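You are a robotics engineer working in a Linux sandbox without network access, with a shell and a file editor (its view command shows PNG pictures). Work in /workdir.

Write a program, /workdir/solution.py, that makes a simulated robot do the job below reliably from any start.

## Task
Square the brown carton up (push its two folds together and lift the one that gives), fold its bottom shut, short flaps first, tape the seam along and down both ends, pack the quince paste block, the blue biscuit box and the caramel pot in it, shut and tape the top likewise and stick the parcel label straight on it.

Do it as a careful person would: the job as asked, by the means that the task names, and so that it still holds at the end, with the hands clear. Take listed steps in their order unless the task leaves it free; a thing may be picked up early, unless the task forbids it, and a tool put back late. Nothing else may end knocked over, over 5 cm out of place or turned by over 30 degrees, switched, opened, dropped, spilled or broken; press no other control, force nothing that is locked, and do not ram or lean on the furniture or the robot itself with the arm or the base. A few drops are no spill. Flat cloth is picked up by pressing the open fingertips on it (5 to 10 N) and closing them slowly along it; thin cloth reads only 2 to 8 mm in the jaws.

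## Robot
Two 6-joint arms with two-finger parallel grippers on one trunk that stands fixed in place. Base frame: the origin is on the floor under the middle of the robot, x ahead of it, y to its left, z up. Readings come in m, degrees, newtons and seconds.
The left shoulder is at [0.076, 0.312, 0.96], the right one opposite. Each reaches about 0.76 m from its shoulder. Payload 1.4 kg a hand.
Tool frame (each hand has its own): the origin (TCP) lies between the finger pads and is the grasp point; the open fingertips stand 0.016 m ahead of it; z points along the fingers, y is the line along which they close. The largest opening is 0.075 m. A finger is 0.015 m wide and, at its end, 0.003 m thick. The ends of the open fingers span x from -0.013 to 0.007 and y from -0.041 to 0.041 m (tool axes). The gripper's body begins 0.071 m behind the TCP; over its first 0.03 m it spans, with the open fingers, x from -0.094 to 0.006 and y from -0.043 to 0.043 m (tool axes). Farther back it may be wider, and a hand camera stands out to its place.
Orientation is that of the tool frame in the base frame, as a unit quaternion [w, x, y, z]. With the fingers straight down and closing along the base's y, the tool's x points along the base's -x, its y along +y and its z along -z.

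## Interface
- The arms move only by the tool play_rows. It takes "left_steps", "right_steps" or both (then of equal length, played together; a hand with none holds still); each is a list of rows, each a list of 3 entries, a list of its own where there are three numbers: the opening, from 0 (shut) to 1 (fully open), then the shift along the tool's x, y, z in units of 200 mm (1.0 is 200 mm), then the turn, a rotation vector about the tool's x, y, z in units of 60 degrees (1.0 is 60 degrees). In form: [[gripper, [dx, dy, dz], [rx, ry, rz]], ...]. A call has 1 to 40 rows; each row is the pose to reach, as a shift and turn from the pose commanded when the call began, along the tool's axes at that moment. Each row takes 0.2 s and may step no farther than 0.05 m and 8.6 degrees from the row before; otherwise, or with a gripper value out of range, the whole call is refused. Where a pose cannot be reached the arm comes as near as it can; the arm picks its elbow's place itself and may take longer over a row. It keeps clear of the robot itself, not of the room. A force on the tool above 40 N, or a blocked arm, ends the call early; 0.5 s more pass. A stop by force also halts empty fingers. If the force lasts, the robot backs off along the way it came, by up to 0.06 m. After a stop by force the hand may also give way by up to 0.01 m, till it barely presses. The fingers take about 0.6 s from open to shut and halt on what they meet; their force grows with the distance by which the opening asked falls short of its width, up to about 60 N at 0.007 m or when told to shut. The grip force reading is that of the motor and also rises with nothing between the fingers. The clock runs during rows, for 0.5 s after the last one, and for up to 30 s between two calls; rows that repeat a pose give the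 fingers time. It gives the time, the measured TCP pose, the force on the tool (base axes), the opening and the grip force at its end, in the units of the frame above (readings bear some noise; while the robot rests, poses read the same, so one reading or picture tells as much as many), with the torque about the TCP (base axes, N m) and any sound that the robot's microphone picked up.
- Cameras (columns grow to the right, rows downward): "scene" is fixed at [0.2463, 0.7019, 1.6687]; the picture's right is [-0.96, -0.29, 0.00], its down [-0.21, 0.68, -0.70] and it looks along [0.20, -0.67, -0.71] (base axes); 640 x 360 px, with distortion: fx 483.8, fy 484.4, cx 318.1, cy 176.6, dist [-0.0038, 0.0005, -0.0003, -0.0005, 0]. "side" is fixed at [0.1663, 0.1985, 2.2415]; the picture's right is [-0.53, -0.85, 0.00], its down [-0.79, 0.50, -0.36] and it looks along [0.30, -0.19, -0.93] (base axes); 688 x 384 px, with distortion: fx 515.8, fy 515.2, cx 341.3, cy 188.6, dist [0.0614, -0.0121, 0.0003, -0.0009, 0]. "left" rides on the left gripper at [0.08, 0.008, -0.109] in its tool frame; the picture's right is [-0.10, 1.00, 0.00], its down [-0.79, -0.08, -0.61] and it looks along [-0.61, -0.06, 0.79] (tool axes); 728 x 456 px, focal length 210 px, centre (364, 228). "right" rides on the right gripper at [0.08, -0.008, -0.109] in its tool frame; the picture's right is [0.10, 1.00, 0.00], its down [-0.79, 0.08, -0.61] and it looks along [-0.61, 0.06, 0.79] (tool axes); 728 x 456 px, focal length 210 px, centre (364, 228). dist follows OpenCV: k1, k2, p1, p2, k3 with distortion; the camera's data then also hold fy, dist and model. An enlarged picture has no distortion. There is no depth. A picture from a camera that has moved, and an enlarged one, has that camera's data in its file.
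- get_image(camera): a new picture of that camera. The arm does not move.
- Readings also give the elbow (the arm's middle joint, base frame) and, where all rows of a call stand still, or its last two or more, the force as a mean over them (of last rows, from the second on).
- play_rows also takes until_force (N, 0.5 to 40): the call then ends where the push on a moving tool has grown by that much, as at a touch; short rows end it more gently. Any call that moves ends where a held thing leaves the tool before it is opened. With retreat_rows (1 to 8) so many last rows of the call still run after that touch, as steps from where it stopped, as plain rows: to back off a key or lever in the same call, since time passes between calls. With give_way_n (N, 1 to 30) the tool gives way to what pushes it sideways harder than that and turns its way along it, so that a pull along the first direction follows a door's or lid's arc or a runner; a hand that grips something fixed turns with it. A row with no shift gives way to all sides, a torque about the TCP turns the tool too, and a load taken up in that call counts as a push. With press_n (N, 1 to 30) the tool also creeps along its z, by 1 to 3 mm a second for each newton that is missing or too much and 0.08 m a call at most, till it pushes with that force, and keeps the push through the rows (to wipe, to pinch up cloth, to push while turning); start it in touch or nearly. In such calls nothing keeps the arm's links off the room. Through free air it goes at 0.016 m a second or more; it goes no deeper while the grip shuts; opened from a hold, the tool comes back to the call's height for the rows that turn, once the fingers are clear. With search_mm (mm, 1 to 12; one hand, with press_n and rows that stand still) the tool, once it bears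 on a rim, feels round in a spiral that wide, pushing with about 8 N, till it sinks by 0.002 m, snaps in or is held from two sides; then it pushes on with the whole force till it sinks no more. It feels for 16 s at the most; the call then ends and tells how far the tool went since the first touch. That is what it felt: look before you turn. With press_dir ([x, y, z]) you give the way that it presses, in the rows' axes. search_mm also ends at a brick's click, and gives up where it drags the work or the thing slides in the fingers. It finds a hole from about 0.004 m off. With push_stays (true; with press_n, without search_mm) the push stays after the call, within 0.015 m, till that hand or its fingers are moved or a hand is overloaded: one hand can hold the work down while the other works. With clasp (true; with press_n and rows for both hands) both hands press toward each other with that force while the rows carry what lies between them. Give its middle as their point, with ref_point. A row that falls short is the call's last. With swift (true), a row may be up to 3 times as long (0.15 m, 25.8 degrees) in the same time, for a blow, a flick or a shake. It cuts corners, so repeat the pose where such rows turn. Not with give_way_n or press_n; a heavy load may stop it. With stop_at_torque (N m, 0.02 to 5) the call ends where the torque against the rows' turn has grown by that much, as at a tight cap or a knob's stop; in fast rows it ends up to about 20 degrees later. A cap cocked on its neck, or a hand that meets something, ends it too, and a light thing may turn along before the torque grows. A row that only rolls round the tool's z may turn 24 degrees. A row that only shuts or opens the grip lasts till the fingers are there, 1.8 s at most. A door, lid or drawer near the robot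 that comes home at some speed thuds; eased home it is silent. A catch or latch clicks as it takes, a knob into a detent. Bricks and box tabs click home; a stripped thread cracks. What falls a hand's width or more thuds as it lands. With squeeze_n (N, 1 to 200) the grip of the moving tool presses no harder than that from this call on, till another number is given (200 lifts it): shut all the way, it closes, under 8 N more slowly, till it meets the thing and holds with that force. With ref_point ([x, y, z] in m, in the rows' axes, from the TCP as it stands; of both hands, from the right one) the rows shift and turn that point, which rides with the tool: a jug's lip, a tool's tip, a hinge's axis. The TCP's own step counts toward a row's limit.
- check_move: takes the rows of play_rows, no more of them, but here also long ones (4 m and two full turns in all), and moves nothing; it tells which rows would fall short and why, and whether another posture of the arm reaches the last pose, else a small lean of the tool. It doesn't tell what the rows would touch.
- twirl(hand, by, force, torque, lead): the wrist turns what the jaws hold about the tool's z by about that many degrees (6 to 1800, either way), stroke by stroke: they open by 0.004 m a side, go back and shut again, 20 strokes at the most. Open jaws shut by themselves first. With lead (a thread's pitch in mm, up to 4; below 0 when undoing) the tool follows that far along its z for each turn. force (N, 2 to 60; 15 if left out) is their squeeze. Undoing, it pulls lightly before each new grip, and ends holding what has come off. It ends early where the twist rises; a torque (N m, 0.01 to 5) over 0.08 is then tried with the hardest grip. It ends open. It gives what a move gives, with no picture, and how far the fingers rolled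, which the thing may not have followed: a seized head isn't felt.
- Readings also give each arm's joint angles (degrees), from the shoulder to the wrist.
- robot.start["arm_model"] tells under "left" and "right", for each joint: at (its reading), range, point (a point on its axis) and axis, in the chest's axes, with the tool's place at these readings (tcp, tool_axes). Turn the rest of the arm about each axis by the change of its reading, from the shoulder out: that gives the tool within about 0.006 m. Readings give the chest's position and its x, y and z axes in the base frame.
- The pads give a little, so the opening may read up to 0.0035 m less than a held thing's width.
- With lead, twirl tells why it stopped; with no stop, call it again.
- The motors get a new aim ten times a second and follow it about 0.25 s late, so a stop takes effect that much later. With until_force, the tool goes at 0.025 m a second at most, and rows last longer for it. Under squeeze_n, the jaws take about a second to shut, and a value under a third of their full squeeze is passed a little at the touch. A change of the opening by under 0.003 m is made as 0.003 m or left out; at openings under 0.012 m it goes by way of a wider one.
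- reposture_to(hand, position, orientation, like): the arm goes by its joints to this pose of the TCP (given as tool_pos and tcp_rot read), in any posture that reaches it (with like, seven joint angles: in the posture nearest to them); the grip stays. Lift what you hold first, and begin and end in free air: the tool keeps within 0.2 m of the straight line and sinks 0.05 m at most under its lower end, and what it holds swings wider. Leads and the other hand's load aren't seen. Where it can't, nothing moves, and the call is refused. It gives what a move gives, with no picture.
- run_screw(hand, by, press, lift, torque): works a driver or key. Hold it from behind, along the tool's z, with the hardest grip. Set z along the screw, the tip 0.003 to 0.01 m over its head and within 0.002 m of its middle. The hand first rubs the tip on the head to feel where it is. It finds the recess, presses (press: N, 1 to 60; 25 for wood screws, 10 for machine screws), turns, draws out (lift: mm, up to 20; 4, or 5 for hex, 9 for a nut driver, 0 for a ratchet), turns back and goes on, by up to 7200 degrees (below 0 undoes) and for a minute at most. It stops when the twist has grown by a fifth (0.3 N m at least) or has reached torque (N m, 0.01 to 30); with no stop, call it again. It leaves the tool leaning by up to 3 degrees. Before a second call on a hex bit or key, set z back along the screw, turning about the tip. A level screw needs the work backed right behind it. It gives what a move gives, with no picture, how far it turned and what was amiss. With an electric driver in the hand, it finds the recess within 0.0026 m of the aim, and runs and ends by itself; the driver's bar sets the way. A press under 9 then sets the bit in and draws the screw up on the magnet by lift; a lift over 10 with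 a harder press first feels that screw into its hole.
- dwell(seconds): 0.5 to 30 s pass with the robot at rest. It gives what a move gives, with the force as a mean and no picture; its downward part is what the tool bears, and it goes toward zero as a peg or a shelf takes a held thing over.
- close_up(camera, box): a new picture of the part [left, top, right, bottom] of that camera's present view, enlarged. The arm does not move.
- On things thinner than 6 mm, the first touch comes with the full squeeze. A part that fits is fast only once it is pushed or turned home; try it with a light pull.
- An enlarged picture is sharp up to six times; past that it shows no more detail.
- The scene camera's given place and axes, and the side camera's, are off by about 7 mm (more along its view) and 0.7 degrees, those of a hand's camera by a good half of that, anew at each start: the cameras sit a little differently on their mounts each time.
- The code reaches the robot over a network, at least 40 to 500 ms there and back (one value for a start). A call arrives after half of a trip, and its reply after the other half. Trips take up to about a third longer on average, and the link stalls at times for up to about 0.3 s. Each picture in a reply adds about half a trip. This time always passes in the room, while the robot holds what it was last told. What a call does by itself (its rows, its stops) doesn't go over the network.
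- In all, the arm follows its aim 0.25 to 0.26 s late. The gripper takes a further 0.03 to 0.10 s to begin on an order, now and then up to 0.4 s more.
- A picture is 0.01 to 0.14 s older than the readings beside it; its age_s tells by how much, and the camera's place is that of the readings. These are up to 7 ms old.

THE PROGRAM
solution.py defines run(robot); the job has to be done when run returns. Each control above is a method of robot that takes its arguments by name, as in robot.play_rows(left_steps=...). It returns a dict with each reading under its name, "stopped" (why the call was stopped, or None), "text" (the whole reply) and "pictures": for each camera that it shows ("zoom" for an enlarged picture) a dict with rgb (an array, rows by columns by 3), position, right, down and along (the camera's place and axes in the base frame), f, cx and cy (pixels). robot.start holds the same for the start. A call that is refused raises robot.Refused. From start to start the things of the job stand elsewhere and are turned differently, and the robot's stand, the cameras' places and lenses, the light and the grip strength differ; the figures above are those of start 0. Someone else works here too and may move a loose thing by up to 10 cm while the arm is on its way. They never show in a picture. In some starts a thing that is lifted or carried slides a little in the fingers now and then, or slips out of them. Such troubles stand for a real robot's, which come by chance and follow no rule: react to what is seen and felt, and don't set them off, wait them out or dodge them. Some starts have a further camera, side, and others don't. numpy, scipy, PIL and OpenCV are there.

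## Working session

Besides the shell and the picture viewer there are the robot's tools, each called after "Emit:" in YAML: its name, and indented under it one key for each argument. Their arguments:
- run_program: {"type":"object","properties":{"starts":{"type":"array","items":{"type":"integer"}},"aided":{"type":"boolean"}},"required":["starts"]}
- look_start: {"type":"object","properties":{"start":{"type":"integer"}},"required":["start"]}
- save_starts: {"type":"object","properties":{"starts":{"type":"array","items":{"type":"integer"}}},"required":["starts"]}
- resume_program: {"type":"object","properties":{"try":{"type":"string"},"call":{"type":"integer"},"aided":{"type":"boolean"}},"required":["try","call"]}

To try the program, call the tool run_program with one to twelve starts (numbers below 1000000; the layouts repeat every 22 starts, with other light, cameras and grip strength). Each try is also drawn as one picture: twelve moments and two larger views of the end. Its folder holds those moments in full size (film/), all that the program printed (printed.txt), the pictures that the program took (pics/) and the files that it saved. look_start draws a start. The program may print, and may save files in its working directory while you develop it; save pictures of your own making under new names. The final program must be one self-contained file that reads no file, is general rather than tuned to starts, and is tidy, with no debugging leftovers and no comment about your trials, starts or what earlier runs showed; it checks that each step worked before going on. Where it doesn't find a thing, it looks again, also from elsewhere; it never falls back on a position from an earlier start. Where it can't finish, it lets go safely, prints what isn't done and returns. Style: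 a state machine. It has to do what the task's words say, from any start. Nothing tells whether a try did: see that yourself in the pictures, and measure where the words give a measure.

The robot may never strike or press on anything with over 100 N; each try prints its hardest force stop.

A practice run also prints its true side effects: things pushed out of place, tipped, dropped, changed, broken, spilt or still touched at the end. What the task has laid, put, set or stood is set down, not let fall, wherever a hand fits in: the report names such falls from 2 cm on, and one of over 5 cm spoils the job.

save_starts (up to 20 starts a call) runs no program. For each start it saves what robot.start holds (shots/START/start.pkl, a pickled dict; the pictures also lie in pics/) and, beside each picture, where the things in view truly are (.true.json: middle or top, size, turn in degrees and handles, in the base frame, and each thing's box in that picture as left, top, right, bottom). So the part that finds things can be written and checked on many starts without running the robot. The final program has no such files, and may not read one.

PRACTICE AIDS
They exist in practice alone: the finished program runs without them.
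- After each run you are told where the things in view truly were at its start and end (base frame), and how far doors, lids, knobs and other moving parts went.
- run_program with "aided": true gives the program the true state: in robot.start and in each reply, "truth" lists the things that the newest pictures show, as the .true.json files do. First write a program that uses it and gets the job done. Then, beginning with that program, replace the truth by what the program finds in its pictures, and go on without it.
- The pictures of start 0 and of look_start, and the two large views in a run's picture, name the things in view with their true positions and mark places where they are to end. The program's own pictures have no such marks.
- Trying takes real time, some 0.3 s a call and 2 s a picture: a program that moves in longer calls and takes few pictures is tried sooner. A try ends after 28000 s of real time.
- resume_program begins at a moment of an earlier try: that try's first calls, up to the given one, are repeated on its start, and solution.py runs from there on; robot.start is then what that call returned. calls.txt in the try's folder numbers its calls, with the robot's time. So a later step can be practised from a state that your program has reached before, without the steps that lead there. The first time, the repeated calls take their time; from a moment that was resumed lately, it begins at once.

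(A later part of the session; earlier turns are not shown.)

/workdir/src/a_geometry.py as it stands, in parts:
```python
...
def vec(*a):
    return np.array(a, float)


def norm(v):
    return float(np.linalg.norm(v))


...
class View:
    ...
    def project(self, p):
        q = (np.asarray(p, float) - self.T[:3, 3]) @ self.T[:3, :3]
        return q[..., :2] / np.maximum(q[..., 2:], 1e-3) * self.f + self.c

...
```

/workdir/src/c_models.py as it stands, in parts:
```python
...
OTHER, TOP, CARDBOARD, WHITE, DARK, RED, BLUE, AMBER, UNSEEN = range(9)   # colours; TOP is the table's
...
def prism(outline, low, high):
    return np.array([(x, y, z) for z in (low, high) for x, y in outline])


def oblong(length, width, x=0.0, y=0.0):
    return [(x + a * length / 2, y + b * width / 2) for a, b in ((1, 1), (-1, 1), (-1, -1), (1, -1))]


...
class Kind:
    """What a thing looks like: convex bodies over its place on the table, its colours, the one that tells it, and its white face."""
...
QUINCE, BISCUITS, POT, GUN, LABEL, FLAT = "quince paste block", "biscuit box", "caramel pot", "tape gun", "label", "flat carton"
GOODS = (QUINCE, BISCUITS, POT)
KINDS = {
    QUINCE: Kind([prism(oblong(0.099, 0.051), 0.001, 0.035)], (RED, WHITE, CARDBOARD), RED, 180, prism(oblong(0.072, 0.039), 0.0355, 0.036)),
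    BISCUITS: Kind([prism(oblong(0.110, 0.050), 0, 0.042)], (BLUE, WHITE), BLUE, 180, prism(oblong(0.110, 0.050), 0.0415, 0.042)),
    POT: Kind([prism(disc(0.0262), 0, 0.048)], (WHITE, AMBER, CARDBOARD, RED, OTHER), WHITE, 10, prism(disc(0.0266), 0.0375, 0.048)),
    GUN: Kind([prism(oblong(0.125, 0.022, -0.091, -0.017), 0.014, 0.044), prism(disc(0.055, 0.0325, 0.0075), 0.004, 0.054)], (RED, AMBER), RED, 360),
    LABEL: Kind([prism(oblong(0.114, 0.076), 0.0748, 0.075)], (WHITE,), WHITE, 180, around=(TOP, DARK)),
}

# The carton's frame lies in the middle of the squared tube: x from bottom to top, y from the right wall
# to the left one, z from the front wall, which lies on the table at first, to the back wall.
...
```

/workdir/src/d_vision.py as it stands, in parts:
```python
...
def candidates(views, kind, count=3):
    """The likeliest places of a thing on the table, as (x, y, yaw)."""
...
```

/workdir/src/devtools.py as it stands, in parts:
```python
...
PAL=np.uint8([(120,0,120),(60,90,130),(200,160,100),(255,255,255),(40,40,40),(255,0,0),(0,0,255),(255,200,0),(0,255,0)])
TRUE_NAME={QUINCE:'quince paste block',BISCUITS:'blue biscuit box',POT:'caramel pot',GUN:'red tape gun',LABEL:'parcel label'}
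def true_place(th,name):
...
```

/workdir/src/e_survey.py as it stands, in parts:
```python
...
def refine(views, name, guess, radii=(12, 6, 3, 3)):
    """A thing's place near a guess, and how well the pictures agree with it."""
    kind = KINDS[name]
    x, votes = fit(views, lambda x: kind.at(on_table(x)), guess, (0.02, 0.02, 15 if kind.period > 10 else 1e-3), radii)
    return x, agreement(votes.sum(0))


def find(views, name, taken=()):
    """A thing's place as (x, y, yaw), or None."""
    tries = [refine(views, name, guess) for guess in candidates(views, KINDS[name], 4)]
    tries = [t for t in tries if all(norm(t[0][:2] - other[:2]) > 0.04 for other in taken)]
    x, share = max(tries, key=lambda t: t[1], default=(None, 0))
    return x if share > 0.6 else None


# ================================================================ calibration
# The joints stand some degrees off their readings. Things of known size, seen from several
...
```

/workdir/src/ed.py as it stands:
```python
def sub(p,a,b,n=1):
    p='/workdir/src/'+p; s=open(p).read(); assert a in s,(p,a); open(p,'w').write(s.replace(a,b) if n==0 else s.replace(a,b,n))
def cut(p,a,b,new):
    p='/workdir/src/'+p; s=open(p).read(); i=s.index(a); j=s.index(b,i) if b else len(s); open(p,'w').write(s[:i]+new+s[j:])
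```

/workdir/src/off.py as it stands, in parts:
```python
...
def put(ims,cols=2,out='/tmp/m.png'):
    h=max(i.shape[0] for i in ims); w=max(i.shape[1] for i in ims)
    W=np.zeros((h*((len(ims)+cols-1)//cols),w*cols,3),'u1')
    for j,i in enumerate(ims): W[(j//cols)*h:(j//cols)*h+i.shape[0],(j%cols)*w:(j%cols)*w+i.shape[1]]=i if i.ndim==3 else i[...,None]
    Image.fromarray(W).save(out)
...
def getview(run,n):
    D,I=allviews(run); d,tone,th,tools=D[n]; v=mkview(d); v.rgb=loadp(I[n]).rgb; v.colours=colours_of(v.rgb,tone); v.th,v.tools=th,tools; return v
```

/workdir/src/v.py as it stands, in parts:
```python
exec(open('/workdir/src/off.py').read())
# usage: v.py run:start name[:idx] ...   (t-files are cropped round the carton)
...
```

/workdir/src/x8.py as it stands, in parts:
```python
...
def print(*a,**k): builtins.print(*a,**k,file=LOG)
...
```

```bash
cd /workdir/src; cat > /tmp/a.py <<'E'
exec(open('/workdir/src/off.py').read())
ims=[]
def crop(v,p,h=95):
    u=np.int32(v.project(p)); H,W=v.colours.shape; x=int(np.clip(u[0],h*1.3,W-h*1.3)); y=int(np.clip(u[1],h,H-h)); s=np.s_[y-h:y+h,x-int(h*1.3):x+int(h*1.3)]
    return v.rgb[s],PAL[v.colours][s]
a=[];b=[]
v=getview('90:10',97); t=v.th['quince paste block']; print(t)
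r,c=crop(v,vec(*t['centre'])); a.append(r); b.append(c)
for n in (321,332,362,392):
    v=getview('90:11',n); r,c=crop(v,vec(.43,.01,.77)); a.append(r); b.append(c)
put(a+b,5)
E
python3 /tmp/a.py
```

```text
{'name': 'quince paste block', 'centre': [0.55, 0.282, 0.766], 'size': [0.1, 0.052, 0.036], 'yaw': -53.0, 'tilt': 90, 'foot_top_z': [0.74, 0.792]}
```

View /tmp/m.png

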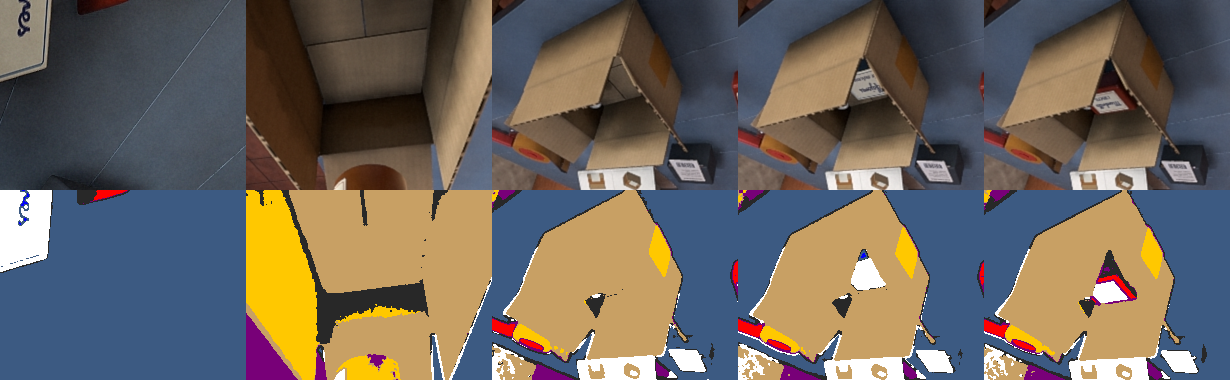

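```bash
cd /workdir/src; sed -i 's/getview(.90:10.,97)/getview("90:10",102)/; s/(321,332,362,392)/(329,359,389)/; s/put(a+b,5)/put(a+b,4)/; s/h=95/h=100/' /tmp/a.py; python3 /tmp/a.py
```

```text
{'name': 'quince paste block', 'centre': [0.55, 0.282, 0.766], 'size': [0.1, 0.052, 0.036], 'yaw': -53.0, 'tilt': 90, 'foot_top_z': [0.74, 0.792]}
```

View /tmp/m.png

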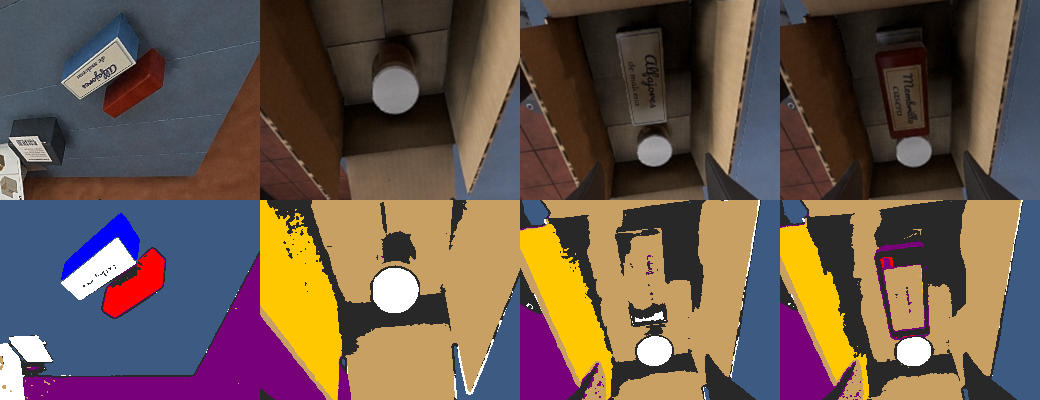

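```bash
cd /workdir/runs; for r in 16 19; do grep -A9 "MARK label" 090_start$r/log.txt | grep -v '^ *$' | cut -c1-250 | head -8; done; grep -n "out of reach\|robot's body" 090_start18/log.txt | cut -c1-250 | head -3; grep -n -B1 -A6 "thud" 090_start7/log.txt | cut -c1-200 | head -20; sed -n 1,19p ../src/devtools.py | cut -c1-260
```

```text
MARK label520 t1030
   confirm label (1,-0,-0)
   [542 play_rows] right hand out of reach, approached as far as the arm can: row 2 (row 2: the arm would meet the other arm; short by 0.019 m and 4.0 degrees)
   at trouble L p(511,-152,869) e(27,-33,72) 13.3d F(-2,2,9) o29.9 | R p(418,-164,953) e(0,0,0) 0.0d F(-0,-2,1) o12.5
 T: sq90.0 bb=90 bt=90 fb=90 ft=90 lb=90 lt=90 rt=90 p(490,-179,792) x(0.00,0.00,1.00) y(-0.99,0.17,0.00)
label: the right hand can't get there
   label (1.0,-0.6,-0.3) 0.91
   box (490,-179,-9,90,90,90,90,90) e (-5,2,-0,-0,-1,-9,-5,-8)  a0.96
MARK label473 t912
   confirm label (0,-1,-0)
   [497 play_rows] right hand out of reach, approached as far as the arm can: row 1 (row 1: the arm would meet the other arm; short by 0.005 m and 1.0 degrees)
   at trouble L p(526,-168,872) e(33,-36,80) 14.8d F(-0,1,8) o30.0 | R p(412,-165,955) e(-0,-0,-0) 0.0d F(-0,0,-2) o12.5
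 T: sq89.8 bb=90 bt=90 fb=90 ft=90 lb=90 lt=90 rt=90 p(496,-185,792) x(-0.00,0.00,1.00) y(-0.98,0.19,-0.00)
label: the right hand can't get there
   label (0.2,-1.9,-0.3) 0.91
   box (496,-186,-11,90,90,90,90,90) e (-3,-4,-0,-0,0,-2,-2,-0)  a0.97
92:   [451 play_rows] right hand out of reach, approached as far as the arm can: row 14 (row 14: the arm would meet the robot's body; short by 0.004 m and 4.0 degrees)
102:   [471 play_rows] right hand out of reach, approached as far as the arm can: row 15 (row 15: the arm would meet the robot's body; short by 0.004 m and 5.0 degrees)
112:   [491 play_rows] right hand out of reach, approached as far as the arm can: row 15 (row 15: the arm would meet the robot's body; short by 0.004 m and 4.0 degrees)
69- -120,-50(-124,-1,-56)13
70:   [352 play_rows] heard: thud
71-   taped (1.0,1.0,1.0,1.0,1.0,1.0,1.0,1.0,1.0,1.0,1.0,1.0)
72-   box (440,-188,-11,90,90,90,90,90) e (2,1,-1,-0,-8,1,-7,0)  a0.93
73-MARK turn361 t583
74-   confirm (-2,1,2) 0.67
75-   box (449,-69,0,90,1,-0,1,1) e (3,1,-0,0,2,2,1,1)  a0.95
76-MARK place379 t618

# ---------------------------------------------------------------- DEV ONLY
import pickle, zlib, base64, copy, traceback, time
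from PIL import Image
np.set_printoptions(precision=4, suppress=True, linewidth=200)


class Spy:
    def __init__(self, robot, n):
        self._r = robot; self.n = n; self.start = robot.start; self.Refused = robot.Refused; self.last = None; self.th = {}; self.fresh = {}
    def __getattr__(self, name):
        f = getattr(self._r, name)
        def g(**k):
            r = f(**k); self.n += 1; self.last = r; self.th.update({t['name']: t for t in r.get('truth') or []}); self.fresh.update({t['name']: t for t in r.get('truth') or []} if name in ('get_image', 'close_up') else {})
            extra = [l for l in r['text'].split('\n') if 'left the tool' not in l and not any(l.startswith(p) for p in ('t:', 'left_', 'right_', 'chest', 'taken', 'left joints allow', 'right joints allow', 'stops so far')) and 'times; it has' not in l and not 
            if extra and name not in ('check_move','reposture_to'): print('   [%d %s]' % (self.n, name), ' | '.join(extra).replace('; the commanded pose is now the measured one','')[:200])
            return r
        return g
```

```bash
cd /workdir/src; cat > /tmp/e.py <<'E'
from ed import *
# --- models
sub('c_models.py','''    LABEL: Kind([prism(oblong(0.114, 0.076), 0.0748, 0.075)], (WHITE,), WHITE, 180, around=(TOP, DARK)),
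}''','''    LABEL: Kind([prism(oblong(0.114, 0.076), 0.0748, 0.075)], (WHITE,), WHITE, 180, around=(TOP, DARK)),
    ON_SIDE[QUINCE]: Kind([prism(oblong(0.099, 0.035), 0.001, 0.051)], (RED, WHITE, CARDBOARD), RED, 180),
    ON_SIDE[BISCUITS]: Kind([prism(oblong(0.110, 0.042), 0, 0.050)], (BLUE, WHITE), BLUE, 180),
}''')
sub('c_models.py','''GOODS = (QUINCE, BISCUITS, POT)
''','''GOODS = (QUINCE, BISCUITS, POT)
ON_SIDE = {name: name + " on its side" for name in (QUINCE, BISCUITS)}
''')
cut('e_survey.py','def find(views','# ================================================================ calibration','''def find(views, name, taken=()):
    """A thing's likeliest place as (x, y, yaw), other than those taken, and how well the pictures agree with it."""
    tries = [refine(views, name, guess) for guess in candidates(views, KINDS[name], 4)]
    return max((t for t in tries if all(norm(t[0][:2] - other[:2]) > 0.035 for other in taken)), key=lambda t: t[1], default=(None, 0))


''')
E
PYTHONPATH=. python3 /tmp/e.py; cat ed.py; grep -n "find(" ?_*.py devtools.py; sed -n 58,90p e_survey.py
```

```text
def sub(p,a,b,n=1):
    p='/workdir/src/'+p; s=open(p).read(); assert a in s,(p,a); open(p,'w').write(s.replace(a,b) if n==0 else s.replace(a,b,n))
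def cut(p,a,b,new):
    p='/workdir/src/'+p; s=open(p).read(); i=s.index(a); j=s.index(b,i) if b else len(s); open(p,'w').write(s[:i]+new+s[j:])
e_survey.py:13:def find(views, name, taken=()):
e_survey.py:79:        place = find(views, name, places.values())
f_scene.py:46:            place = find(views, name, others)
        self.x = x[:n]
        for view, T in zip(self.views, self.places(x)):
            view.T = T
        return dict(zip(things, x[n:].reshape(-1, 3))), agreement(votes.sum(0))



def calibrate(rig, postures):
    """Looks round from the postures and corrects the rig; returns the views and the places of the things in them."""
    views = []
    for i, q in enumerate(postures):
        rig.travel({h: 0 for h in HANDS}, **{h: rig.true_pose(h, q) for h in HANDS})
        views += [rig.look(camera) for camera in rig.cameras if camera in HANDS or i % 6 == 0]
    for guess in candidates([view for view in views if view.joints is None], KINDS[FLAT]):
        calibration = Calibration(views)
        places, share = calibration.improve({FLAT: guess}, (40, 30, 20, 10, 5, 3))
        if share > 0.7:
            break
    else:
        raise Trouble("the flat carton is not to be seen")
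    for name in (LABEL, GUN, BISCUITS, QUINCE, POT):
        place = find(views, name, places.values())
        if place is not None:
            places[name] = place
    places, _ = calibration.improve(places, (6, 3, 3))
    rig.offset, rig.shift, rig.mount = calibration.unpack(calibration.x)
    rig.cmd = {h: rig.true_pose(h, inverse(h, rig.sent[h])) for h in HANDS}
    return views, places
```

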